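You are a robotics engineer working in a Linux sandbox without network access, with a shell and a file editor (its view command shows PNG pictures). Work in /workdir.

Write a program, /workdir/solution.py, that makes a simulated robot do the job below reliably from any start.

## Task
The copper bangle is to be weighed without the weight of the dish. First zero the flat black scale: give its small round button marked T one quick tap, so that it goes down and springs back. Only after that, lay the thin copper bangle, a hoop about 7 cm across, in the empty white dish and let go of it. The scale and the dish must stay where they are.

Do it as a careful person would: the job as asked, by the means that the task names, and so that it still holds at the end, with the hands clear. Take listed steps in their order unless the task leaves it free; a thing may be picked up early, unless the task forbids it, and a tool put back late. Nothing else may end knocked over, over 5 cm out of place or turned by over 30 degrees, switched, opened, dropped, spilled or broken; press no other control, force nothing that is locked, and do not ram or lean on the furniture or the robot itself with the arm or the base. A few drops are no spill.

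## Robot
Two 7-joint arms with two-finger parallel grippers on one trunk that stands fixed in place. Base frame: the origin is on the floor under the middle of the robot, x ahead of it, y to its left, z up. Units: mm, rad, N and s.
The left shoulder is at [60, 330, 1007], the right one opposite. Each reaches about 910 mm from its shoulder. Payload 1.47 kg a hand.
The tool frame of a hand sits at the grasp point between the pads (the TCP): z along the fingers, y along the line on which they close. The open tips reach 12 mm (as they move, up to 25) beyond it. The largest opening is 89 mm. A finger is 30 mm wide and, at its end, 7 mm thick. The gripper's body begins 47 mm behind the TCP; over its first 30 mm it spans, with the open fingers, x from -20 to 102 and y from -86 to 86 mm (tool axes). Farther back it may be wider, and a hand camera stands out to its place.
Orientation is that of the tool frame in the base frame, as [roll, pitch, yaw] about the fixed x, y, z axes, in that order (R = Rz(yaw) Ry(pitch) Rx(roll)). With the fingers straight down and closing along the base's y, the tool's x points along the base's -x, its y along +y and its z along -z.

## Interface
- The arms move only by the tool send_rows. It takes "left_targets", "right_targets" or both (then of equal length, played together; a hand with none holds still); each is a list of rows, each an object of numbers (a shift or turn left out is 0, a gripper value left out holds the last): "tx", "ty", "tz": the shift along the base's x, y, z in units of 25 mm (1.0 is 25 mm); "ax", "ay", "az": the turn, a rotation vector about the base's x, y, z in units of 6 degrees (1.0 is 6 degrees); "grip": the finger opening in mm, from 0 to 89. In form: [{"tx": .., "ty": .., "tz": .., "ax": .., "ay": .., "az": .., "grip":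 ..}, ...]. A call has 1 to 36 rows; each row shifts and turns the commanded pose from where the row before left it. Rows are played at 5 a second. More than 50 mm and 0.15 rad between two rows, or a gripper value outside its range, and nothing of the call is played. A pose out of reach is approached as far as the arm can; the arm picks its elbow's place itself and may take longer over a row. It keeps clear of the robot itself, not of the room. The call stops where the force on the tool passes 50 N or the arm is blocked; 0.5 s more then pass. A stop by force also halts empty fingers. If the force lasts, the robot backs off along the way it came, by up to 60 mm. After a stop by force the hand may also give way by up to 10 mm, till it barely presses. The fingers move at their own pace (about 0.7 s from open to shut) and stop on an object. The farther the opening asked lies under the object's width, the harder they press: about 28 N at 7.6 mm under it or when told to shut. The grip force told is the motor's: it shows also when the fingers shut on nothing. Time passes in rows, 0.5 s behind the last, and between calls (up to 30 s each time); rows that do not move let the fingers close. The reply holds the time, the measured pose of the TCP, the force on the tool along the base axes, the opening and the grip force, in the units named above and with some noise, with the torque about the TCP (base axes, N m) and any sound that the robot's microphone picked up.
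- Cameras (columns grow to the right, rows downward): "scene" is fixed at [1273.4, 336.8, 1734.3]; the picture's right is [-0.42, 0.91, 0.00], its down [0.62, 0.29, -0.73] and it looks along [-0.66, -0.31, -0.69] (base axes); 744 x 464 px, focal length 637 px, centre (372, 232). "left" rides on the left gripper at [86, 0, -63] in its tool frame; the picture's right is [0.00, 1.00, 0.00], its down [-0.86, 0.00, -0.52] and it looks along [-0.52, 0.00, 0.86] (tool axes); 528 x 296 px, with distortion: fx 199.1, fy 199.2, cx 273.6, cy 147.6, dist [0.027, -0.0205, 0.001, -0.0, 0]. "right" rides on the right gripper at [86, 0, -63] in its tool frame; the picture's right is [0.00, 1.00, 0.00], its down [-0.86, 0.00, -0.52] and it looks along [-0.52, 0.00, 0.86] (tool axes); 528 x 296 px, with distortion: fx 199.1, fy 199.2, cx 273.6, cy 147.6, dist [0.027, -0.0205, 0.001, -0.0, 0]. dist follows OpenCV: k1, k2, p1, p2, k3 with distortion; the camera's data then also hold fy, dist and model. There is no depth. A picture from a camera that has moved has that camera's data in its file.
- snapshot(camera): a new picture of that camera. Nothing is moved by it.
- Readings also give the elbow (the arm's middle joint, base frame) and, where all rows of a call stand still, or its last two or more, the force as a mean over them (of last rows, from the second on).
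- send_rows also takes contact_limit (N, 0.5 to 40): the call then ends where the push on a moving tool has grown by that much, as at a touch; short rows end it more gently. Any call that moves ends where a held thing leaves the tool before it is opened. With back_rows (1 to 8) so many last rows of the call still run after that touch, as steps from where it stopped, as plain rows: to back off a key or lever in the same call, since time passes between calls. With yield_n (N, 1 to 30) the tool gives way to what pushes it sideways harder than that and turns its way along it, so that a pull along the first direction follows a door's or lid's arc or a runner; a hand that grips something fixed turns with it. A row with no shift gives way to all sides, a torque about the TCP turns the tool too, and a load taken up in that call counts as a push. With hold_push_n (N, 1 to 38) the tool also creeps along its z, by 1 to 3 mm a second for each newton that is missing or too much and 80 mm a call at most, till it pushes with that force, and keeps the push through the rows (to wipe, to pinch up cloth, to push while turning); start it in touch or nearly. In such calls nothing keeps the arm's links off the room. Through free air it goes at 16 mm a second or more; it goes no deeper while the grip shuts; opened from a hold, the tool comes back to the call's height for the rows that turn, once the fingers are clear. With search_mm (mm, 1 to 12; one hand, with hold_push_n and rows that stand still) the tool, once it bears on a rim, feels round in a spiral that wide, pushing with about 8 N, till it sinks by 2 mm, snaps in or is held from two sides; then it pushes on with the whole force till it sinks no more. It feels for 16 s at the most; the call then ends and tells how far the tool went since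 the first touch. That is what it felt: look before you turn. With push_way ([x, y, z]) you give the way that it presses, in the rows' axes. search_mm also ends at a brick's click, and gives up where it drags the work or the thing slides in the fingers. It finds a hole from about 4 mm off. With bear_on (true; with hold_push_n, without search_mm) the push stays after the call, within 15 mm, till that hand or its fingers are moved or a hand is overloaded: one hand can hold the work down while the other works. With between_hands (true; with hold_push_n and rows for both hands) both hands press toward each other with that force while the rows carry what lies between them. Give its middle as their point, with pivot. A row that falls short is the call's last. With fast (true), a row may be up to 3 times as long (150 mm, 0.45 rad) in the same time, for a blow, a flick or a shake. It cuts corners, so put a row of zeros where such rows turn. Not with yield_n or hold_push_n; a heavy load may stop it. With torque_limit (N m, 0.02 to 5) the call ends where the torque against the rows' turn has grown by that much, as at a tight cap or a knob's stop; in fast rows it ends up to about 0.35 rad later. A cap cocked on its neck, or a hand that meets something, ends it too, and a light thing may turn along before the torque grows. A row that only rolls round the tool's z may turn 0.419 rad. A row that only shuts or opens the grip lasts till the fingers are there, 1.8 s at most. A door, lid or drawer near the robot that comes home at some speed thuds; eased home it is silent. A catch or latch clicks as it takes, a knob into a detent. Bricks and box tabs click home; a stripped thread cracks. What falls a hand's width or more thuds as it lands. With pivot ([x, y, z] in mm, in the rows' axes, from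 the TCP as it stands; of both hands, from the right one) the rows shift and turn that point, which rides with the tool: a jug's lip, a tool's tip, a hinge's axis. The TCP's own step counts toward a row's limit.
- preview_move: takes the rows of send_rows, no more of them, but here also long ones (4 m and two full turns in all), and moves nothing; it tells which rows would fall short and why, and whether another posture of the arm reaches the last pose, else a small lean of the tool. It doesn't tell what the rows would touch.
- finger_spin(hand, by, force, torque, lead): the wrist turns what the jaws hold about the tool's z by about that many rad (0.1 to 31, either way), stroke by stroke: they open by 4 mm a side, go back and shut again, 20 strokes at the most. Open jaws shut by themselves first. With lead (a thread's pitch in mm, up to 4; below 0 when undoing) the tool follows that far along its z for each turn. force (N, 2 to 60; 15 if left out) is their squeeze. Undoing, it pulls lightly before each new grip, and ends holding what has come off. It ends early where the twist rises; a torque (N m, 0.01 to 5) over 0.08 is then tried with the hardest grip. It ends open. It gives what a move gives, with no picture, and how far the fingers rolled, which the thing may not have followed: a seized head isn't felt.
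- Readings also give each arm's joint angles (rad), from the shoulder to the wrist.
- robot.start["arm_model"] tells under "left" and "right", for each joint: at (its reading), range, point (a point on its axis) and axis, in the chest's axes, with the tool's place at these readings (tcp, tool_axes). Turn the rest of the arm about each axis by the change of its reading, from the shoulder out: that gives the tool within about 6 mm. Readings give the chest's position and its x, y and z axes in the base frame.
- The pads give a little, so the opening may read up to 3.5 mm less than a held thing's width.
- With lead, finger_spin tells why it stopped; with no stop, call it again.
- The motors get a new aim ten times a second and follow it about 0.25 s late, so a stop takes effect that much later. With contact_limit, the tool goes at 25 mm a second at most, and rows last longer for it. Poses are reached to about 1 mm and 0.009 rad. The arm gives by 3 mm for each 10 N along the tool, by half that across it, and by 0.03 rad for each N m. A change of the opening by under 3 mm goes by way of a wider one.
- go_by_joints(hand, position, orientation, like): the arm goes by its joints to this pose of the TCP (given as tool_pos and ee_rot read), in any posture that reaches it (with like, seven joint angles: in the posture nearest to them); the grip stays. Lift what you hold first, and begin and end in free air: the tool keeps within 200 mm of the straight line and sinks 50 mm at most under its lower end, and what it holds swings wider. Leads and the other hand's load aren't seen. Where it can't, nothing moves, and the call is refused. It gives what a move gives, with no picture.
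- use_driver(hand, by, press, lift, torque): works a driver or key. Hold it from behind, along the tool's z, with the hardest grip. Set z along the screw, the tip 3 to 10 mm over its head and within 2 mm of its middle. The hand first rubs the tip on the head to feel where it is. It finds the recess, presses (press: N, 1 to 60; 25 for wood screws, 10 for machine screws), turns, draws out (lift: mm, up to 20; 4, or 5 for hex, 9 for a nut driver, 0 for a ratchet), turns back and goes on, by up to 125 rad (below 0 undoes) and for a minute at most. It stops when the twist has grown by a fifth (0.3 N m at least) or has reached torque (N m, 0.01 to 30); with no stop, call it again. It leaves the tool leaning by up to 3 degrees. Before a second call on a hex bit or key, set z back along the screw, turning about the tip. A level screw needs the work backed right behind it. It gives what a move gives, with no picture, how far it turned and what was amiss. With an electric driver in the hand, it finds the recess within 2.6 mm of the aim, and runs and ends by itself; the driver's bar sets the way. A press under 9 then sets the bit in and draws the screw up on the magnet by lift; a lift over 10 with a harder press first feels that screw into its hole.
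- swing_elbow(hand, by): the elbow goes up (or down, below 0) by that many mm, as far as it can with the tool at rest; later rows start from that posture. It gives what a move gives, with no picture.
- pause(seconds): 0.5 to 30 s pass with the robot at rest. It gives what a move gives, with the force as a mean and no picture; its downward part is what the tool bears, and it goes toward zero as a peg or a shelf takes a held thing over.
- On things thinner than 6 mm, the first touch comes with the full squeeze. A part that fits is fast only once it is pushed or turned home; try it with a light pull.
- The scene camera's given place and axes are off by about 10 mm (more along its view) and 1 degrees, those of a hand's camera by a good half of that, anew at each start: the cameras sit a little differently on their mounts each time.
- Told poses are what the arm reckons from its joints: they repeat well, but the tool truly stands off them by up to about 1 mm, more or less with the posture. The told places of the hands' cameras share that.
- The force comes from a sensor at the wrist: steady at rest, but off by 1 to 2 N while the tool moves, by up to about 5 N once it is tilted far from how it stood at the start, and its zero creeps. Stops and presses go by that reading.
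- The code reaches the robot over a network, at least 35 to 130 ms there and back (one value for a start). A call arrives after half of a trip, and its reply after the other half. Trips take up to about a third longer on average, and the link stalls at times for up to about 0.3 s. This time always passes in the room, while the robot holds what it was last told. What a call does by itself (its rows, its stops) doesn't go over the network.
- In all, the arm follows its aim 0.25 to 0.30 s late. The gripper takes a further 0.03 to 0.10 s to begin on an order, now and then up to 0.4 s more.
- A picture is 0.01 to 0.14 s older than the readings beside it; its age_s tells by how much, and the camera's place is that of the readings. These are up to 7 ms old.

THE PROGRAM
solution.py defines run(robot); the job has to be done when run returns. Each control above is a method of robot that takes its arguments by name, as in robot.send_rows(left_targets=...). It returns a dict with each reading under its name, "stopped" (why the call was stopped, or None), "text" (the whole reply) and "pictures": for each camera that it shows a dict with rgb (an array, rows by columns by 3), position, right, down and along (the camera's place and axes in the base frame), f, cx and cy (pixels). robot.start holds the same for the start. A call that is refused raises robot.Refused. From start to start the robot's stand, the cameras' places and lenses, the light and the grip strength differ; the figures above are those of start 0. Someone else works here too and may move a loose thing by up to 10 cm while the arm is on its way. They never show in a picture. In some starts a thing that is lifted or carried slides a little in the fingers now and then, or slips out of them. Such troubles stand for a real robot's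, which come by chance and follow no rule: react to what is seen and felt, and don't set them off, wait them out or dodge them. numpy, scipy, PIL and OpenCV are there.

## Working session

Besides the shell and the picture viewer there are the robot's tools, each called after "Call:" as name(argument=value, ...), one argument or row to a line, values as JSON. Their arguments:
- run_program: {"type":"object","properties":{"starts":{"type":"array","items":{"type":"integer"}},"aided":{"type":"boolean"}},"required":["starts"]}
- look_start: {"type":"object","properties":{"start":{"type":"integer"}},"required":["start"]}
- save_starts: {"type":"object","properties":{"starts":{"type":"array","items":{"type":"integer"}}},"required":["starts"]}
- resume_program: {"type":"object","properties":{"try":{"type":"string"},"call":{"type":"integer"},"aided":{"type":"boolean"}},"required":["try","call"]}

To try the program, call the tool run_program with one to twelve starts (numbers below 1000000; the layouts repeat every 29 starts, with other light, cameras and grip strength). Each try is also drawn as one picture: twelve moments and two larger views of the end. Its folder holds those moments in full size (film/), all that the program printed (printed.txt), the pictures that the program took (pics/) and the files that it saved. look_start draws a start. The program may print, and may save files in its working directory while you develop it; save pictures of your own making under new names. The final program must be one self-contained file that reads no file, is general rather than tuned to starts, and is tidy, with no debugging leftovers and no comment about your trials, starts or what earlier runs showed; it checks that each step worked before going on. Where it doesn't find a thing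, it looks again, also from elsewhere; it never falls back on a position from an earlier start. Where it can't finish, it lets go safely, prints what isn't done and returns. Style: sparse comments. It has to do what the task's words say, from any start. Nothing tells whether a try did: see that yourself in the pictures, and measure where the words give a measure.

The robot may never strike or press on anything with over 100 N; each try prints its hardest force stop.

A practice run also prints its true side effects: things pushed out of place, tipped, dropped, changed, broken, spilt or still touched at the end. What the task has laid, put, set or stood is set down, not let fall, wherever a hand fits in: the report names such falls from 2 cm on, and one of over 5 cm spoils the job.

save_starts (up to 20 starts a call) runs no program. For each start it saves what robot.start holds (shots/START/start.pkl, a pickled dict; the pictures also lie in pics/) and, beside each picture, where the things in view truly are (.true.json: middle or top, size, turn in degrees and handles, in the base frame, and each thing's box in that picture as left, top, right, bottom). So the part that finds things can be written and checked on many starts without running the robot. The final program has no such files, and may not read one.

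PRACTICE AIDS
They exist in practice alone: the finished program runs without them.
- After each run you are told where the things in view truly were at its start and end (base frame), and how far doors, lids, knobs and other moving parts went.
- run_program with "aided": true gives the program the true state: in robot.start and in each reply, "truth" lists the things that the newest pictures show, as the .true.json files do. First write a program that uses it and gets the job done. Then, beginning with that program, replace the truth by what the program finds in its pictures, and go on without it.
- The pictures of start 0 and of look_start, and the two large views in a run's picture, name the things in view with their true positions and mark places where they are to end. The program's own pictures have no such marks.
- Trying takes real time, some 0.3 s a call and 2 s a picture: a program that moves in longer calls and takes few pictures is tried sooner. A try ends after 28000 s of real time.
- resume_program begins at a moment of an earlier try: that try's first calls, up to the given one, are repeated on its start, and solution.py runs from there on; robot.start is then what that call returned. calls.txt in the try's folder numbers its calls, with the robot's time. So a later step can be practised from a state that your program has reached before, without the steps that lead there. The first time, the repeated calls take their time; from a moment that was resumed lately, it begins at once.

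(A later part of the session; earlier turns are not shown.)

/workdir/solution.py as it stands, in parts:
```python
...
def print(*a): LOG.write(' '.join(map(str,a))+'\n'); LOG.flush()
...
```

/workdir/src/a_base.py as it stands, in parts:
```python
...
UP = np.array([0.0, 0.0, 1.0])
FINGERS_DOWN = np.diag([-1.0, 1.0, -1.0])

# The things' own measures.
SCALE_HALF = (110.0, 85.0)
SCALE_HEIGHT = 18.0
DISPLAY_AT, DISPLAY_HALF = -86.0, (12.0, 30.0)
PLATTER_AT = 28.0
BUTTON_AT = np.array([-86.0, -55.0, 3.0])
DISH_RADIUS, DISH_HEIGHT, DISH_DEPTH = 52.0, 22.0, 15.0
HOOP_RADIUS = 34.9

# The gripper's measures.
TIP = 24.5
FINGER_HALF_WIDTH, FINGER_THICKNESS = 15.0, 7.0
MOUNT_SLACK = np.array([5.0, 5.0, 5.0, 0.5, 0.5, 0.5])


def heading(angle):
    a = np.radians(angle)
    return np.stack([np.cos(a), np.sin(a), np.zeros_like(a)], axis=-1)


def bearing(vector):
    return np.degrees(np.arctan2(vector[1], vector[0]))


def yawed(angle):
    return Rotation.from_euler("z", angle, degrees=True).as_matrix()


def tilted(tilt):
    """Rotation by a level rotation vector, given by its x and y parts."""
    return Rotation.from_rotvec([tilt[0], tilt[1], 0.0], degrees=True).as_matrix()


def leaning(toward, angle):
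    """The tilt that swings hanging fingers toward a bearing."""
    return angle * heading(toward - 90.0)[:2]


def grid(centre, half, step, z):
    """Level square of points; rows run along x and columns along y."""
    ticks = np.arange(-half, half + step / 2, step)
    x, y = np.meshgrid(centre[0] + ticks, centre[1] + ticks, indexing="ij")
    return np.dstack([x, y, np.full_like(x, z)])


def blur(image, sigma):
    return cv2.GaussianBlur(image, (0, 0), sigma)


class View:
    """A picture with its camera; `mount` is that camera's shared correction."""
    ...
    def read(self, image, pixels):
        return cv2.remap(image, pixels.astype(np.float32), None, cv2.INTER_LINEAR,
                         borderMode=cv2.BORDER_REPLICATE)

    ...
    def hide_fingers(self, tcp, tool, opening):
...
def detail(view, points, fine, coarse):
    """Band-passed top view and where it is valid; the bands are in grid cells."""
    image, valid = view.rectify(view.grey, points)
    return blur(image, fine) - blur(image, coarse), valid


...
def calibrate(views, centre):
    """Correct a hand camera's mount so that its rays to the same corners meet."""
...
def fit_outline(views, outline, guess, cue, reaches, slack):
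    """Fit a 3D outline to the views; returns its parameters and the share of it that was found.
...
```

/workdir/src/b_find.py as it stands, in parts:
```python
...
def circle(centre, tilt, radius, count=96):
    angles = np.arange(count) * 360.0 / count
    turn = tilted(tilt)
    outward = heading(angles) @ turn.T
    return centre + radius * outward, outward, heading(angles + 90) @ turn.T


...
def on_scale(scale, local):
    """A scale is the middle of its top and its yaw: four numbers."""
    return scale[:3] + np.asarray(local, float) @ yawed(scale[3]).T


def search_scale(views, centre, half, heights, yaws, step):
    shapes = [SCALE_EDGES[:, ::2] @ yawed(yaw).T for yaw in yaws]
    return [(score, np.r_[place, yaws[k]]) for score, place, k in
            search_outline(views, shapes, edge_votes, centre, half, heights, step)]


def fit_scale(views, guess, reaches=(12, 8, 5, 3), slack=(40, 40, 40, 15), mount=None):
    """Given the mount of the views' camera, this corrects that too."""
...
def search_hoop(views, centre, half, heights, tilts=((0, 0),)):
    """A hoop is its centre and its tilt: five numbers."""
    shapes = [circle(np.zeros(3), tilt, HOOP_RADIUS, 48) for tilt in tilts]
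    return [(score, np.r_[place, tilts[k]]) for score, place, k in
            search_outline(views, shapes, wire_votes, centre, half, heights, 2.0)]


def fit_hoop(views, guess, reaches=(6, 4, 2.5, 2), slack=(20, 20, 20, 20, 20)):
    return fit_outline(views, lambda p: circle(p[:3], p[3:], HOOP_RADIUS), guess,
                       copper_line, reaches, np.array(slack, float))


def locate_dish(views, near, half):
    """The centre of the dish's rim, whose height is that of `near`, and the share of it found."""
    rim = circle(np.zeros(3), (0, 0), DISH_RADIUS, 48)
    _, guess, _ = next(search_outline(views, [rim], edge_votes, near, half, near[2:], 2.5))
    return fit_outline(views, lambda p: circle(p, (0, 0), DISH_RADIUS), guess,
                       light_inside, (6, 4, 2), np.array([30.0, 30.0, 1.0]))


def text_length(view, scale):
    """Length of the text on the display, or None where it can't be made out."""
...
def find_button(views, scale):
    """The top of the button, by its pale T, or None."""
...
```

View /workdir/pics/a.png

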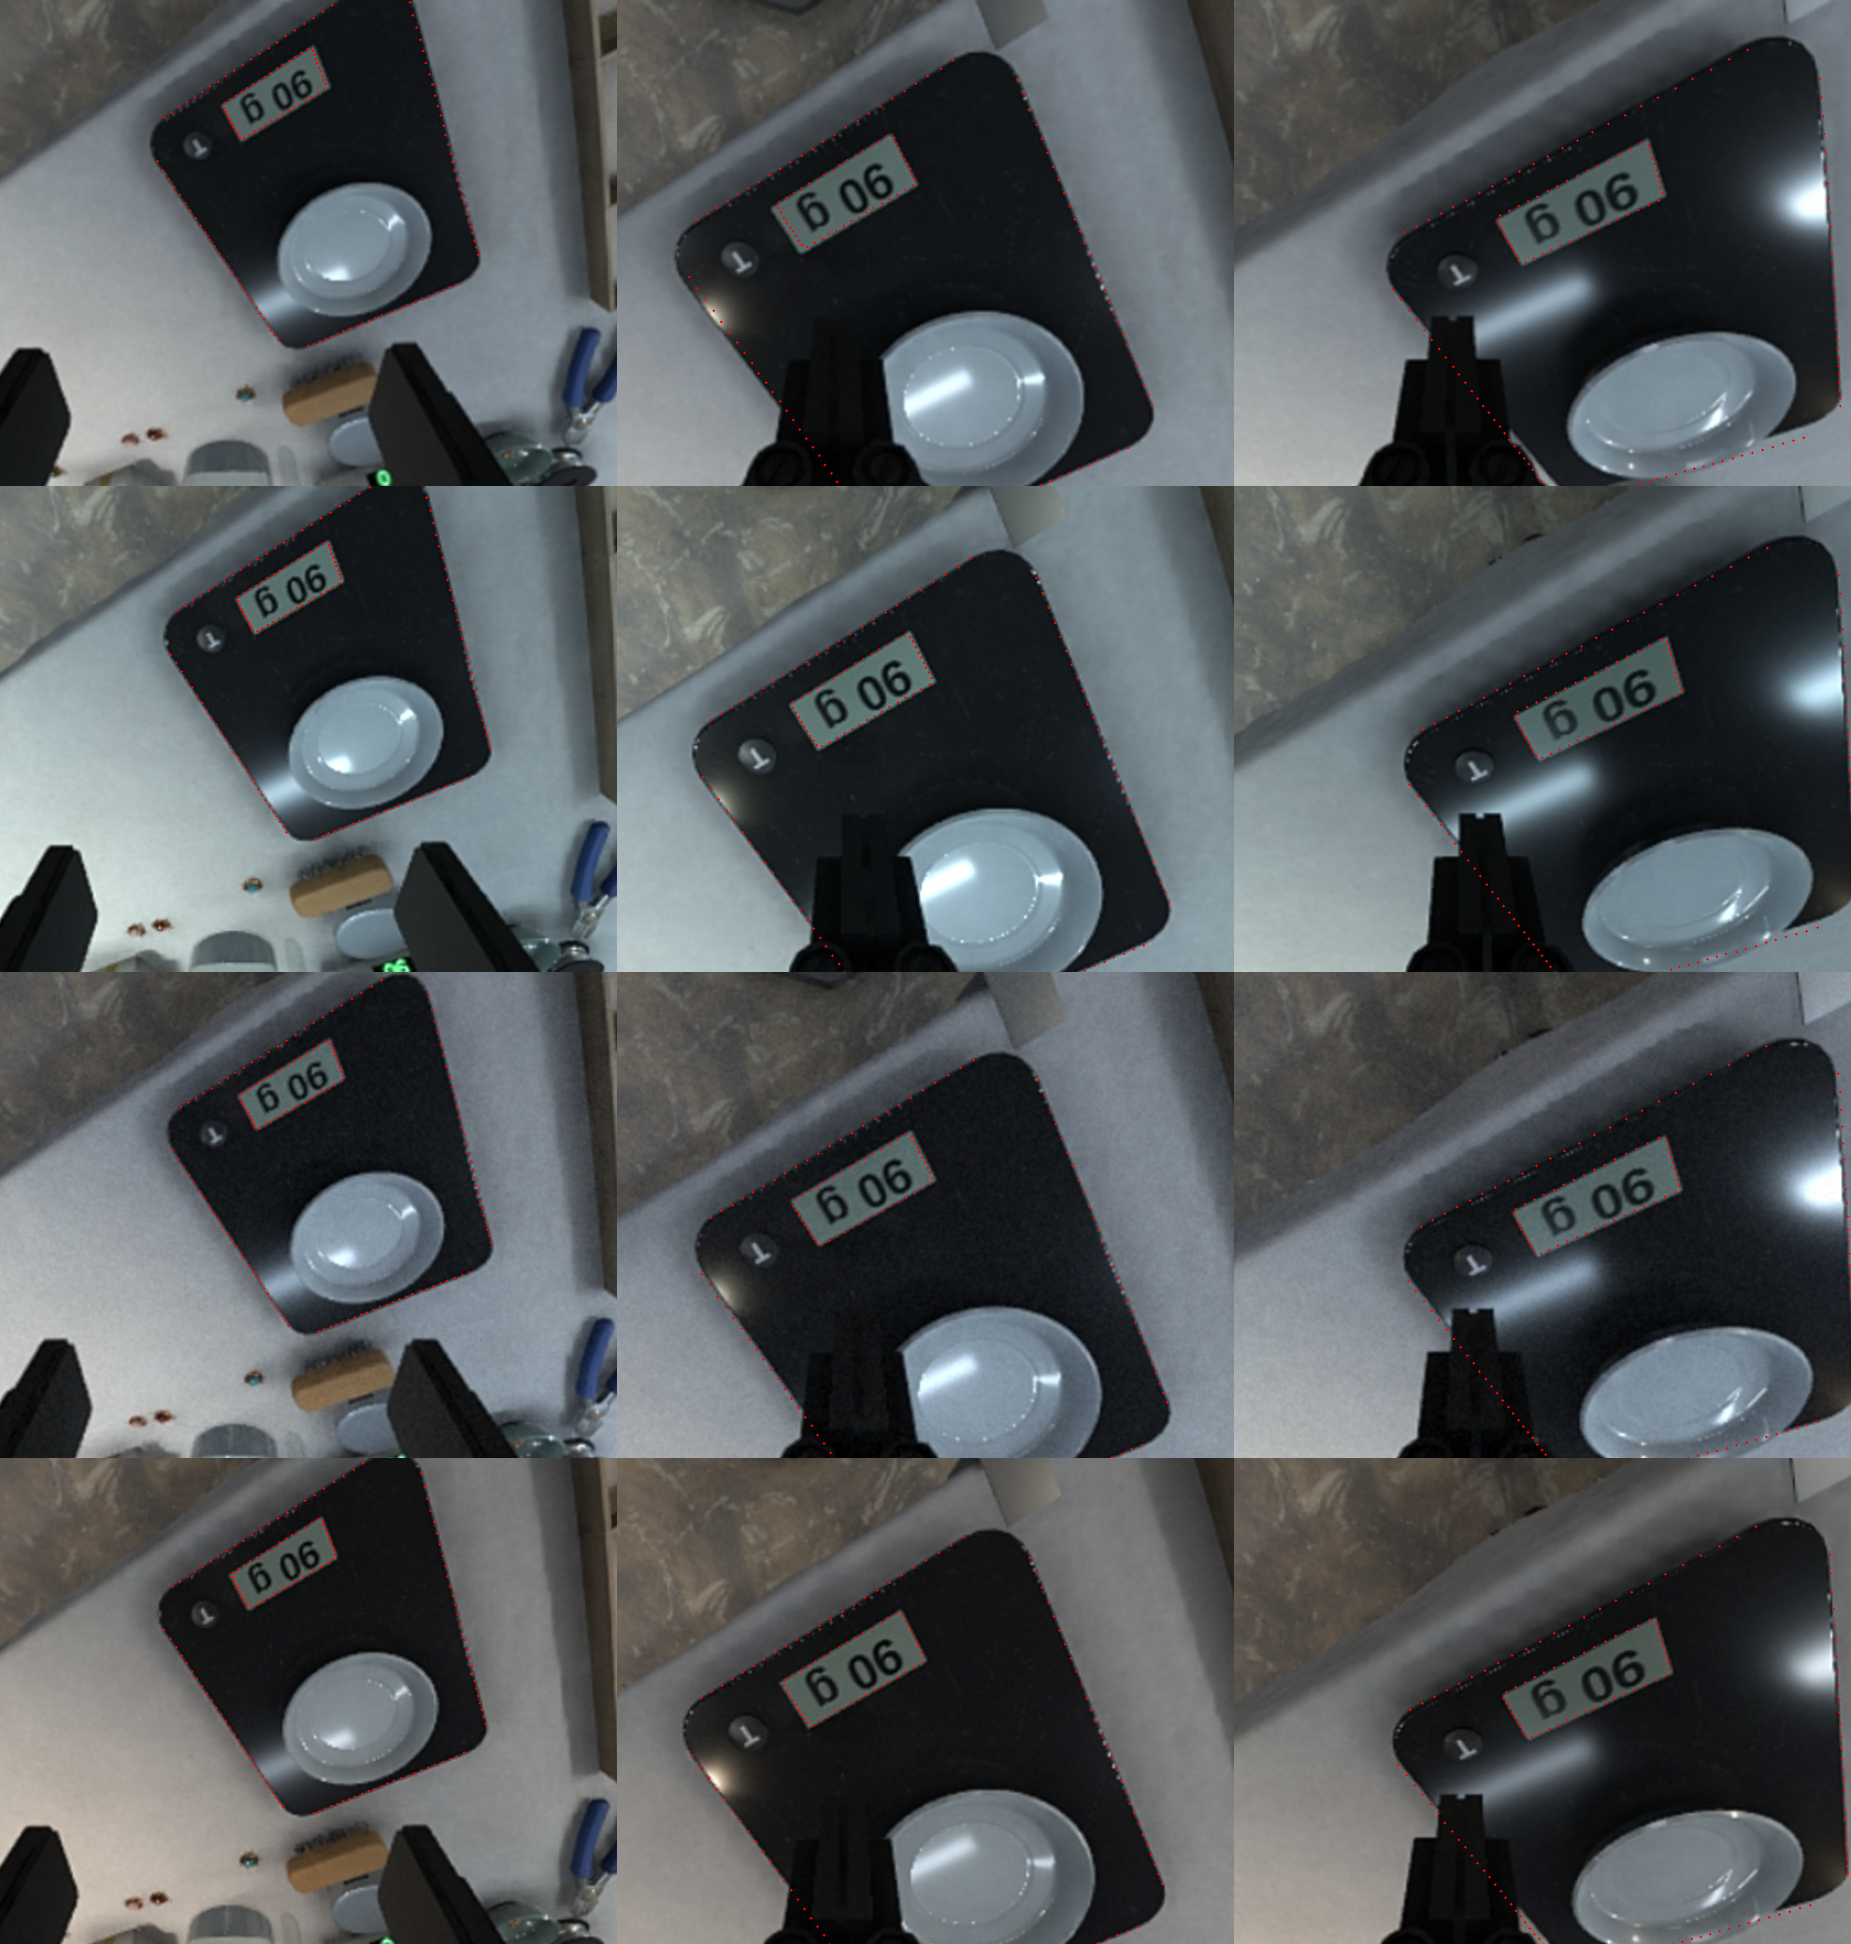

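```bash
cd /workdir && python3 - <<'EOF'
s=open('src/a_base.py').read()
a=s.index("# The things' own measures.");b=s.index('def heading')
s=s[:a]+'''# The things' own measures.
SCALE_HALF, SCALE_HEIGHT = (110.0, 85.0), 18.0
DISPLAY_AT, DISPLAY_HALF = -86.0, (12.0, 30.0)
ONE_DIGIT = 33.0
BUTTON_AT = np.array([-86.0, -55.0, 3.0])
RIM_AT = np.array([28.0, 0.0, 22.0])
DISH_RADIUS, DISH_FLAT, DISH_DEPTH = 52.0, 39.0, 15.0
HOOP_RADIUS, WIRE_RADIUS = 34.9, 3.0

# The robot's measures.
SHOULDER = np.array([60.0, 330.0, 1007.0])
ARM_LENGTH, WRIST_OFFSET, HAND_LENGTH = 649.0, 76.0, 247.0
CAMERA_AT = np.array([86.0, 0.0, -63.0])
MOUNT_SLACK = np.array([5.0, 5.0, 5.0, 0.5, 0.5, 0.5])
TIP, FINGER_HALF_WIDTH, FINGER_THICKNESS = 24.5, 15.0, 7.0

PINCH_OPENING, RELEASE_OPENING = 20.0, 14.0
PINCH_INSET = 1.5
# Looks round a thing: the wrist's turn, the camera's slant and the fingers' lean.
SURVEY = ((270, 20, -5), (200, 15, -15), (130, 25, 10), (60, 15, -15))


'''+s[b:]
open('src/a_base.py','w').write(s)
EOF
cat > src/b_room.py <<'EOF'


def surface_points(views, centre):
    """Points round a place at which the views agree on some detail, and how well they do."""
    layers = [grid(centre, 85, 1.0, z) for z in centre[2] + np.arange(-24, 46, 2.0)]
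    agreements = []
    for points in layers:
        images, valid = map(np.float32, zip(*[detail(v, points, 0.8, 3) for v in views]))
        images *= valid
        count = valid.sum(axis=0)
        energy = np.sum(images ** 2, axis=0)
        shared = (images.sum(axis=0) ** 2 - energy) / np.maximum(count - 1, 1)
        agreements.append(blur(shared * (count >= 3), 2.5) / (blur(energy, 2.5) + 0.002))
    best, level = np.max(agreements, axis=0), np.argmax(agreements, axis=0)
    rows, cols = np.nonzero(best > 0.35)
    return np.array(layers)[level[rows, cols], rows, cols], np.minimum((best[rows, cols] - 0.35) / 0.25, 1)


def pinch_places(hoop, surface):
    """Places along the wire as (cost, point, outward bearing); crowded ones cost more."""
    wire, _, tangents = circle(hoop[:3], hoop[3:], HOOP_RADIUS, 72)
    points, weights = surface
    apart = np.linalg.norm(points[:, None] - wire[::2], axis=2).min(axis=1) > 8
    points, weights = points[apart], weights[apart]
    places = []
    for point, tangent in zip(wire, tangents):
        outward = bearing(tangent) - 90
        point = point - PINCH_INSET * heading(outward)
        x, y, z = ((points - point) @ yawed(outward)).T
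        depth = PINCH_OPENING / 2 + FINGER_THICKNESS + 0.2 * np.clip(z, 0, 35)
        gap = np.hypot(np.maximum(np.abs(x) - depth, 0), np.maximum(np.abs(y) - FINGER_HALF_WIDTH, 0))
        crowd = np.sum(weights * np.exp(-gap / 2.5) * np.clip((z - 4) / 6, 0, 1))
        places.append((crowd + 4 * max(wire[:, 2].max() - point[2] - 8, 0), point, outward))
    return places


def held_outline(hold):
    """A pinched hoop in the tool's frame; a hold is its droop, twist and shift."""
    pinch = np.array([0, -PINCH_INSET, TIP - 2]) + hold[2:]
    return circle(pinch + tilted(hold) @ [0, HOOP_RADIUS, 0], hold[:2], HOOP_RADIUS)


def fit_hold(view, tcp, tool, last):
    """How the hoop sits in the fingers now; the last hold if it can't be made out."""
    def outline(hold):
        points, outward, tangents = np.array(held_outline(hold)) @ tool.T
        return tcp + points, outward, tangents

    def fit(tilt):
        return fit_outline([view], outline, np.r_[tilt, 0, 0, 0], copper_line, (8, 5, 3, 2),
                           np.array([30, 30, 3, 1.5, 1.5]))

    hold, support = fit(last[:2])
    if support < 0.6:
        hold, support = max(map(fit, product(range(-30, 91, 15), (-25, 0, 25))), key=lambda f: f[1])
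    return hold if support > 0.4 else last


def underside(hold, tool):
    """The lowest points of the held hoop and of the opening fingers, from the TCP."""
    depth = RELEASE_OPENING / 2 + FINGER_THICKNESS
    fingers = [(x, side * y, z) for x in (-FINGER_HALF_WIDTH, FINGER_HALF_WIDTH) for side in (-1, 1)
               for y, z in ((depth, TIP), (depth + 7, 0))]
    return np.vstack([held_outline(hold)[0][::4] @ tool.T - WIRE_RADIUS * UP, fingers @ tool.T])


def tool_axes(pose):
    """A pose is the TCP, the fingers' yaw and their tilt: six numbers."""
    return tilted(pose[4:]) @ yawed(pose[3]) @ FINGERS_DOWN


def raised(pose, by):
    return np.r_[pose[:3] + by * UP, pose[3:]]
EOF
cat > src/c_hand.py <<'EOF'


class Unfinished(Exception):
    pass


class Hand:
    def __init__(self, robot, name):
        self.robot, self.name = robot, name
        self.side = 1 if name == "left" else -1
        self.shoulder = SHOULDER * [1, self.side, 1]
        self.mount = np.zeros(6)
        self.reply = robot.start
        self.aim = self.measured()
        self.free_height = self.aim[2]

    def frame(self):
        return (np.array(self.reply[f"{self.name}_tool_pos"], float),
                Rotation.from_euler("xyz", self.reply[f"{self.name}_ee_rot"]).as_matrix())

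    def opening(self):
        return self.reply[f"{self.name}_gripper_width"]

    def holds_wire(self):
        return 3 < self.opening() < RELEASE_OPENING - 1

    def measured(self):
        tcp, tool = self.frame()
        tilt = leaning(bearing(tool[:, 2]), np.degrees(np.arccos(np.clip(-tool[2, 2], -1, 1))))
        return self.pose(tcp, bearing(-tilted(tilt).T @ tool[:, 0]), tilt)

    def away(self, point):
        return bearing(point[:3] - self.shoulder)

    def wrist_turn(self, point, yaw):
        """0 to 360; the wrist can't pass through either end."""
        return self.side * (yaw - self.away(point)) % 360

    def pose(self, point, yaw, tilt=(0, 0)):
        return np.r_[point, self.away(point) + self.side * self.wrist_turn(point, yaw), tilt]

    def spare_reach(self, point, tilt=(0, 0)):
        wrist = point[:3] + tilted(tilt) @ (HAND_LENGTH * UP - WRIST_OFFSET * heading(self.away(point)))
        return ARM_LENGTH - np.linalg.norm(wrist - self.shoulder)

    def within_reach(self, pose):
        pose = pose.copy()
        for _ in range(4):
            pose[:3] -= max(15 - self.spare_reach(pose, pose[4:]), 0) * heading(self.away(pose))
        return pose

    def send(self, rows, **limits):
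        self.reply = self.robot.send_rows(**{f"{self.name}_targets": rows}, **limits)

    def move(self, pose, step=40.0, grip=None, **limits):
        """Go straight to a pose; false if the hand was stopped or fell short."""
        change = pose - self.aim
        turn = abs(change[3]) + np.linalg.norm(change[4:])
        count = int(np.ceil(max(np.linalg.norm(change[:3]) / step, turn / min(8, step / 3), 1)))
        axes = [tool_axes(self.aim + change * k / count) for k in range(count + 1)]
        rows = []
        for before, after in zip(axes, axes[1:]):
            spin = Rotation.from_matrix(after @ before.T).as_rotvec(degrees=True)
            values = np.r_[change[:3] / count / 25, spin / 6].tolist()
            rows.append(dict(zip(("tx", "ty", "tz", "ax", "ay", "az"), values)))
        if grip is not None:
            rows[0]["grip"] = grip
        for first in range(0, count, 36):
            self.send(rows[first:first + 36], **limits)
            if self.reply["stopped"]:
                break
        tcp, tool = self.frame()
        askew = Rotation.from_matrix(tool @ axes[-1].T).magnitude()
        arrived = not self.reply["stopped"] and np.linalg.norm(tcp - pose[:3]) < 3.5 and askew < 0.04
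        self.aim = pose.copy() if arrived else self.measured()
        return arrived

    def set_grip(self, opening):
        self.send([{"grip": opening}])

    def travel(self, pose):
        """Go to a pose high over the bench, with the elbow up and the wrist mid-range."""
        safe = min(self.free_height, pose[2])
        if self.aim[2] < safe - 10:
            self.move(self.within_reach(raised(self.aim, safe - self.aim[2])))
        like = [-self.side * np.radians(self.away(pose)), 0.2, 0.0, 1.9, 0.0, 1.2,
                np.radians(self.wrist_turn(pose, pose[3]) - 180)]
        try:
            self.reply = self.robot.go_by_joints(
                hand=self.name, position=pose[:3].tolist(), like=[float(q) for q in like],
                orientation=Rotation.from_matrix(tool_axes(pose)).as_euler("xyz").tolist())
            self.aim = self.measured()
        except self.robot.Refused:
            self.move(pose)

    def park(self):
        point = np.array([400.0, 400.0 * self.side, self.free_height])
        if np.linalg.norm(self.aim[:3] - point) > 10:
            self.travel(self.pose(point, self.away(point) + 45 * self.side))

    def picture(self):
        view = View(self.robot.snapshot(camera=self.name)["pictures"][self.name], self.mount)
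        view.hide_fingers(*self.frame(), self.opening())
        return view

    def viewpoint(self, target, distance, turn, slant, lean):
        yaw = self.away(target) + self.side * turn
        pose = np.r_[target, yaw, leaning(yaw, lean)]
        pose[:3] += tilted(leaning(yaw, slant)) @ (distance * UP) - tool_axes(pose) @ CAMERA_AT
        return self.within_reach(pose)

    def first_look(self, target, distance):
        self.travel(self.viewpoint(target, distance, *SURVEY[0]))
        return self.picture()

    def look(self, target, distance, angles):
        self.move(self.viewpoint(target, distance, *angles), grip=0.0)
        return self.picture()

    def survey(self, target, distance):
        return [self.look(target, distance, angles) for angles in SURVEY]

    def tap(self, top):
        """Press down on a point with shut fingers and back off at the touch, in one call."""
        if not self.move(np.r_[top + (TIP + 12) * UP, self.aim[3:]], step=10, contact_limit=6):
            return False
        self.send([{"tz": -4 / 25}] * 6 + [{"tz": 30 / 25}], contact_limit=3, back_rows=1)
        self.aim = self.measured()
        return "click" in self.reply["text"]

    def pinch(self, point):
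        """Lower the open fingers round the wire till they bear on what it lies on, and shut them."""
        level = np.r_[point + TIP * UP, self.aim[3:]]
        if not self.move(raised(level, 8), step=3, contact_limit=4):
            return False
        if not self.move(raised(level, -9), step=1, contact_limit=4):
            # Fingers that don't bear on the ground ride up over the round wire.
            self.move(raised(self.aim, -1))
        self.set_grip(0.0)
        return self.holds_wire()

    def release(self):
        """Open a little, then draw the fingers out along their length."""
        tool = tool_axes(self.aim)
        self.move(self.aim + np.r_[tool[:, 1] * [1, 1, 0], 0, 0, 0], grip=RELEASE_OPENING)
        self.move(self.aim - np.r_[60 * tool[:, 2], 0, 0, 0], step=10)

    def laying_pose(self, hold, rim):
        """The pose in reach that holds the hoop lowest in the dish, just clear of it."""
        away = self.away(rim)
        options = []
        for lean in range(-30, 41):
            pose = self.pose(rim, away - 90, leaning(away, lean))
            tool = tool_axes(pose)
            centre = tool @ held_outline(hold)[0].mean(axis=0)
            points = underside(hold, tool) - centre
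            for offset in np.arange(-12, 13, 1.0)[:, None] * heading(away):
                radii = np.linalg.norm((points + offset)[:, :2], axis=1)
                ground = np.interp(radii, [DISH_FLAT, DISH_RADIUS - 2], [0, DISH_DEPTH])
                height = np.max(ground - points[:, 2]) + 1.5
                tcp = rim + offset + (height - DISH_DEPTH) * UP - centre
                options.append((height + 0.1 * np.linalg.norm(offset), np.r_[tcp, pose[3:]]))
        for _, pose in sorted(options, key=lambda option: option[0]):
            if self.spare_reach(raised(pose, 30), pose[4:]) > 5:
                return pose
        raise Unfinished("the dish is out of reach")
EOF
cat > src/d_job.py <<'EOF'


class Job:
    def __init__(self, robot):
        self.robot = robot
        self.hands = [Hand(robot, "left"), Hand(robot, "right")]
        self.scale = self.rim = None
        self.zeroed = False
        self.picked_at = {}
        self.missed = []

    def use(self, hand):
        for other in self.hands:
            if other is not hand:
                other.park()
        return hand

    def overviews(self):
        """Pictures of the bench from ever new places."""
        for x, y, turn in ((450, 200, 30), (500, 480, 60), (550, 0, 100)):
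            for hand in self.hands:
                hand.park()
            yield View(self.robot.snapshot(camera="scene")["pictures"]["scene"])
            for hand in self.hands:
                point = np.array([x, hand.side * y, hand.free_height], float)
                self.use(hand).travel(hand.pose(point, hand.away(point) + hand.side * turn))
                yield hand.picture()

    def find_scale(self):
        """Find and measure the scale; returns the hand for its button and the button's top."""
        yaws = np.arange(-180, 180, 10.0)
        for overview in self.overviews():
            for score, guess in search_scale([overview], (600, 0), 560, np.arange(600, 950, 25.0), yaws, 7.0):
                hand = max(self.hands, key=lambda h: h.spare_reach(on_scale(guess, BUTTON_AT)))
                if score < 0.55 or hand.spare_reach(on_scale(guess, BUTTON_AT)) < -50:
                    continue
                first = self.use(hand).first_look(guess[:3], max(260, hand.free_height + 50 - guess[2]))
                heights = guess[2] + np.arange(-96, 97, 12.0)
                scale, support = fit_scale([first], search_scale([first], guess, 160, heights, yaws, 5.0)[0][1])
                if support < 0.55:
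                    continue
                views = hand.survey(on_scale(scale, BUTTON_AT / 3), 220)
                scale, support = fit_scale(views, scale, (20, 14, 10, 6, 4, 3), mount=hand.mount)
                button = find_button(views, scale)
                if support > 0.6 and button is not None:
                    self.scale = scale
                    return hand, button
                hand.mount[:] = 0
        raise Unfinished("the scale wasn't found")

    def shows_zero(self, hand):
        """Whether the display shows a single digit; None if it can't be read."""
        for angles in reversed(SURVEY):
            view = hand.look(on_scale(self.scale, BUTTON_AT / 2), 200, angles)
            scale, support = fit_scale([view], self.scale)
            length = text_length(view, scale) if support > 0.5 else None
            if length is not None:
                return length < ONE_DIGIT
        return None

    def zero_scale(self):
        for _ in range(3):
            hand, button = self.find_scale()
            if not hand.move(hand.pose(button + 80 * UP, hand.away(button) + 45 * hand.side), grip=0.0):
                continue
            scale, support = fit_scale([hand.picture()], self.scale, slack=(40, 40, 0.5, 15))
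            if support < 0.45 or np.linalg.norm(on_scale(scale, BUTTON_AT) - button) > 7:
                continue
            clicked = hand.tap(button)
            hand.move(raised(hand.aim, 40))
            zero = self.shows_zero(hand)
            if zero or (zero is None and clicked):
                self.zeroed = True
                self.rim = on_scale(self.scale, RIM_AT)
                return
        raise Unfinished("the display didn't go to zero")

    def hoop_guesses(self, near, level):
        if near is not None:
            yield np.r_[near[:2], level]
        for overview in self.overviews():
            for score, hoop in search_hoop([overview], (600, 0), 560, level + np.array([0.0, 12.0, 24.0])):
                if score > 0.62:
                    yield np.r_[hoop[:2], level]

    def find_hoop(self, near):
        """Find and measure the bangle; returns the hand for it, the hoop and the views of it."""
        level = self.scale[2] - SCALE_HEIGHT + 6
        heights = level + np.arange(-9, 46, 3.0)
        tilts = [(0, 0)] + [leaning(toward, angle) for angle in (12, 24, 38) for toward in range(0, 360, 30)]
        for guess in self.hoop_guesses(near, level):
            hand = max(self.hands, key=lambda h: min(h.spare_reach(guess) - 40, h.spare_reach(self.rim) + 150))
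            if hand.spare_reach(guess) < -50:
                continue
            first = self.use(hand).first_look(guess, 260)
            score, hoop = search_hoop([first], guess, 120, heights[::2], tilts)[0]
            if score < 0.7:
                continue
            target = np.r_[hoop[:2], level]
            views = [first] + hand.survey(target, 175)
            if not calibrate(views, target):
                continue
            hoop, support = fit_hoop(views, search_hoop(views, target, 50, heights, tilts)[0][1])
            if support > 0.55:
                return hand, hoop, views
        raise Unfinished("the bangle wasn't found")

    def in_dish(self, hoop):
        return (np.linalg.norm(hoop[:2] - self.rim[:2]) < DISH_RADIUS - HOOP_RADIUS
                and self.rim[2] - DISH_DEPTH - 4 < hoop[2] < self.rim[2] - 3)

    def pick(self, hand, hoop, views):
        def cost(place):
            crowd, point, outward = place
            awkward = (hand.spare_reach(point + 70 * UP) < 5
                       or not 12 < hand.wrist_turn(point, outward + 90) < 348)
            return crowd + 1e6 * awkward + sum(150 * (np.linalg.norm(point - p) < 16) for p in self.missed)

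        _, point, outward = min(pinch_places(hoop, surface_points(views, hoop[:3])), key=cost)
        over = hand.pose(np.r_[point[:2], hoop[2] + 75], outward + 90)
        if not hand.move(over, grip=PINCH_OPENING):
            self.missed.append(point)
            return False
        now, support = fit_hoop([hand.picture()], hoop, slack=(20, 20, 0.2, 0.2, 0.2))
        if support < 0.4 or np.linalg.norm(now[:2] - hoop[:2]) > 4:
            return False
        if hand.pinch(point):
            self.picked_at[hand] = hand.aim.copy()
            return True
        self.missed.append(point)
        hand.set_grip(PINCH_OPENING)
        hand.move(np.r_[hand.aim[:2], over[2], hand.aim[3:]], step=10)
        return False

    def see_dish(self, view):
        rim, support = locate_dish([view], self.rim, 110)
        if support > 0.5:
            self.rim[:2] = rim[:2]
        return support > 0.5

    def carry(self, hand):
        """Bring the held hoop over the dish, low and in stages; returns where to lay it, or None."""
        def clearing(pose):
            return raised(pose, self.rim[2] + 12 - pose[2] - underside(hold, tool_axes(pose))[:, 2].min())

        hold = np.zeros(5)
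        hand.move(raised(hand.aim, max(clearing(hand.aim)[2] - hand.aim[2], 30)), step=12)
        for _ in range(10):
            if not hand.holds_wire():
                return None
            view = hand.picture()
            hold = fit_hold(view, *hand.frame(), hold)
            near = np.linalg.norm(hand.aim[:2] - self.rim[:2]) < 160
            seen = near and self.see_dish(view)
            goal = hand.laying_pose(hold, self.rim)
            distance = np.linalg.norm(goal[:2] - hand.aim[:2])
            if distance < 4 and seen:
                return goal
            if clearing(hand.aim)[2] > hand.aim[2] + 5:
                hand.move(clearing(hand.aim), step=12)
            if distance < 4:
                goal[:3] -= 70 * heading(hand.away(goal))
            hand.move(clearing(hand.aim + (goal - hand.aim) / np.ceil(distance / 130 + 1e-3)), step=22)
        raise Unfinished("the dish wasn't found")

    def lay(self, hand, goal):
        if hand.move(raised(goal, 8), step=3, contact_limit=3):
            hand.move(goal, step=1, contact_limit=1.2)
        hand.release()
        del self.picked_at[hand]

    def sees_it_laid(self, hand):
        view = hand.picture()
        self.see_dish(view)
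        level = self.rim[2:] - DISH_DEPTH + WIRE_RADIUS
        hoop, support = fit_hoop([view], search_hoop([view], self.rim, 30, level)[0][1], slack=(20, 20, 2, 4, 4))
        return support > 0.5 and self.in_dish(hoop)

    def weigh_bangle(self):
        near = None
        for _ in range(8):
            hand, hoop, views = self.find_hoop(near)
            if self.in_dish(hoop):
                return
            near = hoop[:3]
            if not self.pick(hand, hoop, views):
                continue
            goal = self.carry(hand)
            near = hand.aim[:3] + HOOP_RADIUS * tool_axes(hand.aim)[:, 1]
            if goal is None:
                del self.picked_at[hand]
                continue
            self.lay(hand, goal)
            if self.sees_it_laid(hand):
                return
        raise Unfinished("the bangle couldn't be brought there")

    def clear_away(self):
        """Set down what is still held where it was taken from, and draw both hands back."""
        for hand, pose in self.picked_at.items():
            if hand.holds_wire():
                hand.move(raised(pose, max(hand.aim[2] - pose[2], 50)), step=22)
                hand.move(raised(pose, 2), step=2, contact_limit=3)
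                hand.release()
        for hand in self.hands:
            hand.park()


def run(robot):
    job = Job(robot)
    try:
        job.zero_scale()
        job.weigh_bangle()
        print("The scale is zeroed and the bangle lies in the dish.")
    except (Unfinished, robot.Refused) as reason:
        undone = "laying the bangle in the dish" if job.zeroed else "zeroing the scale and laying the bangle"
        print(f"Not done: {undone} ({reason}).")
    try:
        job.clear_away()
    except robot.Refused as reason:
        print(f"Not done: drawing the hands back ({reason}).")
EOF
cat > src/z_dev.py <<'EOF'


# ---- development hooks ----
import pickle as _pk, time as _tm
np.set_printoptions(precision=1, suppress=True, linewidth=200)
_LOG = open('log.txt', 'w'); _SH = []
def _log(*a): _LOG.write(' '.join(map(str, a)) + '\n'); _LOG.flush()
def _fmt(r):
    if isinstance(r, (tuple, list)): return '(' + ' '.join(_fmt(x) for x in r[:3]) + ')'
    if isinstance(r, (float, np.floating)): return '%.2f' % r
    return str(r)
def _wrap(owner, name, extra=None):
    f = owner[name] if isinstance(owner, dict) else getattr(owner, name)
    def g(*a, **k):
        t = _tm.process_time(); r = f(*a, **k)
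        _log(' ', name, _fmt(r)[:230], extra(a, k) if extra else '', '%.1fs' % (_tm.process_time() - t)); return r
    owner.__setitem__(name, g) if isinstance(owner, dict) else setattr(owner, name, g)
for _n in 'search_scale search_hoop fit_hoop locate_dish text_length find_button fit_hold'.split(): _wrap(globals(), _n)
for _n in 'calibrate fit_scale'.split(): _wrap(globals(), _n, lambda a, k: 'mount %s' % a[0][0].mount)
for _n in 'laying_pose pinch tap'.split(): _wrap(Hand, _n, lambda a, k: a[1] if len(a) == 2 else '')
for _n in 'pick sees_it_laid shows_zero'.split(): _wrap(Job, _n)
class _Spy:
    def __init__(s, r): s.r = r; s.start = r.start; s.Refused = r.Refused; s.last = r.start; s.n = 0
    def __getattr__(s, name):
        def f(**k):
            s.n += 1
            try: r = getattr(s.r, name)(**k)
            except s.Refused as e: _log(s.n, name, 'REFUSED', e); raise
            if name == 'snapshot':
                c = k['camera']; tr = [t for t in r.get('truth') or [] if 'centre' in t]
                _SH.append(dict(cam=c, pic=r['pictures'][c], truth=tr, read={a: b for a, b in s.last.items() if a not in ('pictures', 'truth', 'arm_model')}))
                _log(s.n, 'snap', len(_SH) - 1, c, [(t['name'][:13], t['centre'], t.get('tilt')) for t in tr if t['name'] in ('copper bangle', 'trinket dish')])
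                return r
            s.last = r; h = k.get('hand') or ('left' if 'left_targets' in k else 'right')
            extra = [l[:130] for l in r['text'].split('\n') if not l.startswith(('t:', 'left_', 'right_', 'chest', 'left joints', 'right joints'))]
            _log(s.n, name[:2], h[0], r['t'], r[h + '_tool_pos'], r[h + '_force'], r[h + '_gripper_width'], extra or '')
            return r
        return f
_run = run
def run(robot):
    try: _run(_Spy(robot))
    finally: _pk.dump(_SH, open('shots.pkl', 'wb'))
EOF
cat > build.sh <<'EOF'
#!/bin/bash
cd /workdir
if [ "$1" = final ]; then cat src/[a-d]_*.py > solution.py; else cat src/[a-d]_*.py src/z_dev.py $@ > solution.py; fi
python3 -m py_compile solution.py && wc -l solution.py
EOF
chmod +x build.sh; ./build.sh
```

```text
899 solution.py
```

Call:
run_program(
  starts=[13,14],
  aided=true,
)

```text
start 13: the program ran to its end; ended at 92 s after 57 calls; force stops 0; side effects: none; picture: runs/008_start13/film.png
truly, at the start (base frame, mm): bench scale tare button middle [584.0, -175.0, 769.0], slid to -0.0 (shut 0.0, open 2.0); copper bangle middle [597.0, 300.0, 756.0], turned -90.0 degrees; trinket dish top [698.0, -120.0, 775.0], turned -90.0 degrees; bench scale middle [670.0, -120.0, 759.0], turned -90.0 degrees; trinket dish middle [698.0, -120.0, 779.0], turned -90.0 degrees; turquoise shell pendant middle [580.0, 182.0, 757.0], turned -90.0 degrees; malachite sun pendant middle [585.0, 128.0, 758.0], turned -90.0 degrees; dolphin charm middle [586.0, 203.0, 756.0], turned -90.0 degrees; green stone pendant middle [581.0, 235.0, 759.0], turned -90.0 degrees; lapis sun pendant middle [585.0, 73.0, 758.0], turned -90.0 degrees; linen liner middle [602.0, 98.0, 754.0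], turned -90.0 degrees; linen liner middle [602.0, 200.0, 753.0], turned -90.0 degrees; seahorse charm middle [609.0, 208.0, 758.0], turned -90.0 degrees; copper sun charm middle [616.0, 185.0, 758.0], turned -90.0 degrees; fish bead middle [626.0, 162.0, 757.0], turned -90.0 degrees; garnet sun pendant middle [625.0, 100.0, 758.0], turned -90.0 degrees
truly, at the end (base frame, mm): bench scale tare button middle [584.0, -175.0, 769.0], slid to -0.0 (shut 0.0, open 2.0); copper bangle middle [698.0, -119.0, 777.0], turned 21.0 degrees; trinket dish top [697.0, -119.0, 775.0], turned -90.0 degrees; bench scale middle [670.0, -120.0, 759.0], turned -90.0 degrees; trinket dish middle [697.0, -119.0, 779.0], turned -90.0 degrees; beaded ring earring middle [584.0, 428.0, 752.0], turned -90.0 degrees; beaded ring earring middle [583.0, 455.0, 752.0], turned -90.0 degrees; fluted hoop earring middle [586.0, 510.0, 751.0], turned -90.0 degrees; linen liner middle [603.0, 303.0, 754.0], turned -90.0 degrees; wire heart earring middle [634.0, 418.0, 753.0], turned -90.0 degrees; fluted hoop earring middle [588.0, 541.0, 751.0], turned -90.0 degrees; green stone pendant middle [581.0, 235.0, 759.0], turned -90.0 degrees; wire heart earring middle [633.0, 453.0, 752.0], turned -90.0 degrees; copper sun necklace middle [691.0, 384.0, 753.0], turned -90.0 degrees; rose quartz earring middle [643.0, 505.0, 754.0], turned -90.0 degrees; dolphin charm middle [586.0, 203.0, 756.0], turned -90.0 degrees
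truly, parts that move: bench scale tare button slides from 0 (shut) to 2 (open) mm: -0 at the start, -0 to -0 on the way, -0 at the end
The scale is zeroed and the bangle lies in the dish.

start 14: the program ran to its end; ended at 90 s after 56 calls; force stops 0; side effects: none; picture: runs/008_start14/film.png
truly, at the start (base frame, mm): bench scale tare button middle [534.0, -225.0, 769.0], slid to -0.0 (shut 0.0, open 2.0); copper bangle middle [547.0, 250.0, 756.0], turned -90.0 degrees; trinket dish top [648.0, -170.0, 775.0], turned -90.0 degrees; bench scale middle [620.0, -170.0, 759.0], turned -90.0 degrees; trinket dish middle [648.0, -170.0, 779.0], turned -90.0 degrees; turquoise shell pendant middle [530.0, 132.0, 757.0], turned -90.0 degrees; drop charm middle [527.0, 163.0, 756.0], turned -90.0 degrees; green stone pendant middle [531.0, 185.0, 759.0], turned -90.0 degrees; dolphin charm middle [536.0, 153.0, 756.0], turned -90.0 degrees; malachite sun pendant middle [535.0, 78.0, 758.0], turned -90.0 degrees; shell charm middle [552.0, 148.0, 756.0], turned -90.0 degrees; seahorse charm middle [559.0, 158.0, 758.0], turned -90.0 degrees; linen liner middle [552.0, 150.0, 753.0], turned -90.0 degrees; copper sun charm middle [566.0, 135.0, 758.0], turned -90.0 degrees; fish bead middle [576.0, 112.0, 757.0], turned -90.0 degrees; lapis pendant middle [572.0, 182.0, 758.0], turned -90.0 degrees
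truly, at the end (base frame, mm): bench scale tare button middle [534.0, -225.0, 769.0], slid to -0.0 (shut 0.0, open 2.0); copper bangle middle [645.0, -166.0, 777.0], turned 21.0 degrees; trinket dish top [644.0, -166.0, 775.0], turned -90.0 degrees; bench scale middle [620.0, -170.0, 759.0], turned -90.0 degrees; trinket dish middle [644.0, -166.0, 779.0], turned -90.0 degrees; beaded ring earring middle [534.0, 378.0, 752.0], turned -90.0 degrees; linen liner middle [553.0, 253.0, 754.0], turned -90.0 degrees; copper sun necklace middle [641.0, 334.0, 753.0], turned -90.0 degrees; green stone pendant middle [531.0, 185.0, 759.0], turned -90.0 degrees; wide plain copper ring middle [627.0, 251.0, 765.0], turned -90.0 degrees; drop charm middle [527.0, 163.0, 756.0], turned -90.0 degrees; lapis pendant middle [572.0, 182.0, 758.0], turned -90.0 degrees; dolphin charm middle [536.0, 153.0, 756.0], turned -90.0 degrees; seahorse charm middle [559.0, 158.0, 758.0], turned -90.0 degrees; linen liner middle [552.0, 150.0, 753.0], turned -90.0 degrees; shell charm middle [552.0, 148.0, 756.0], turned -90.0 degrees
truly, parts that move: bench scale tare button slides from 0 (shut) to 2 (open) mm: -0 at the start, -0 to -0 on the way, -0 at the end
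The scale is zeroed and the bangle lies in the dish.
```

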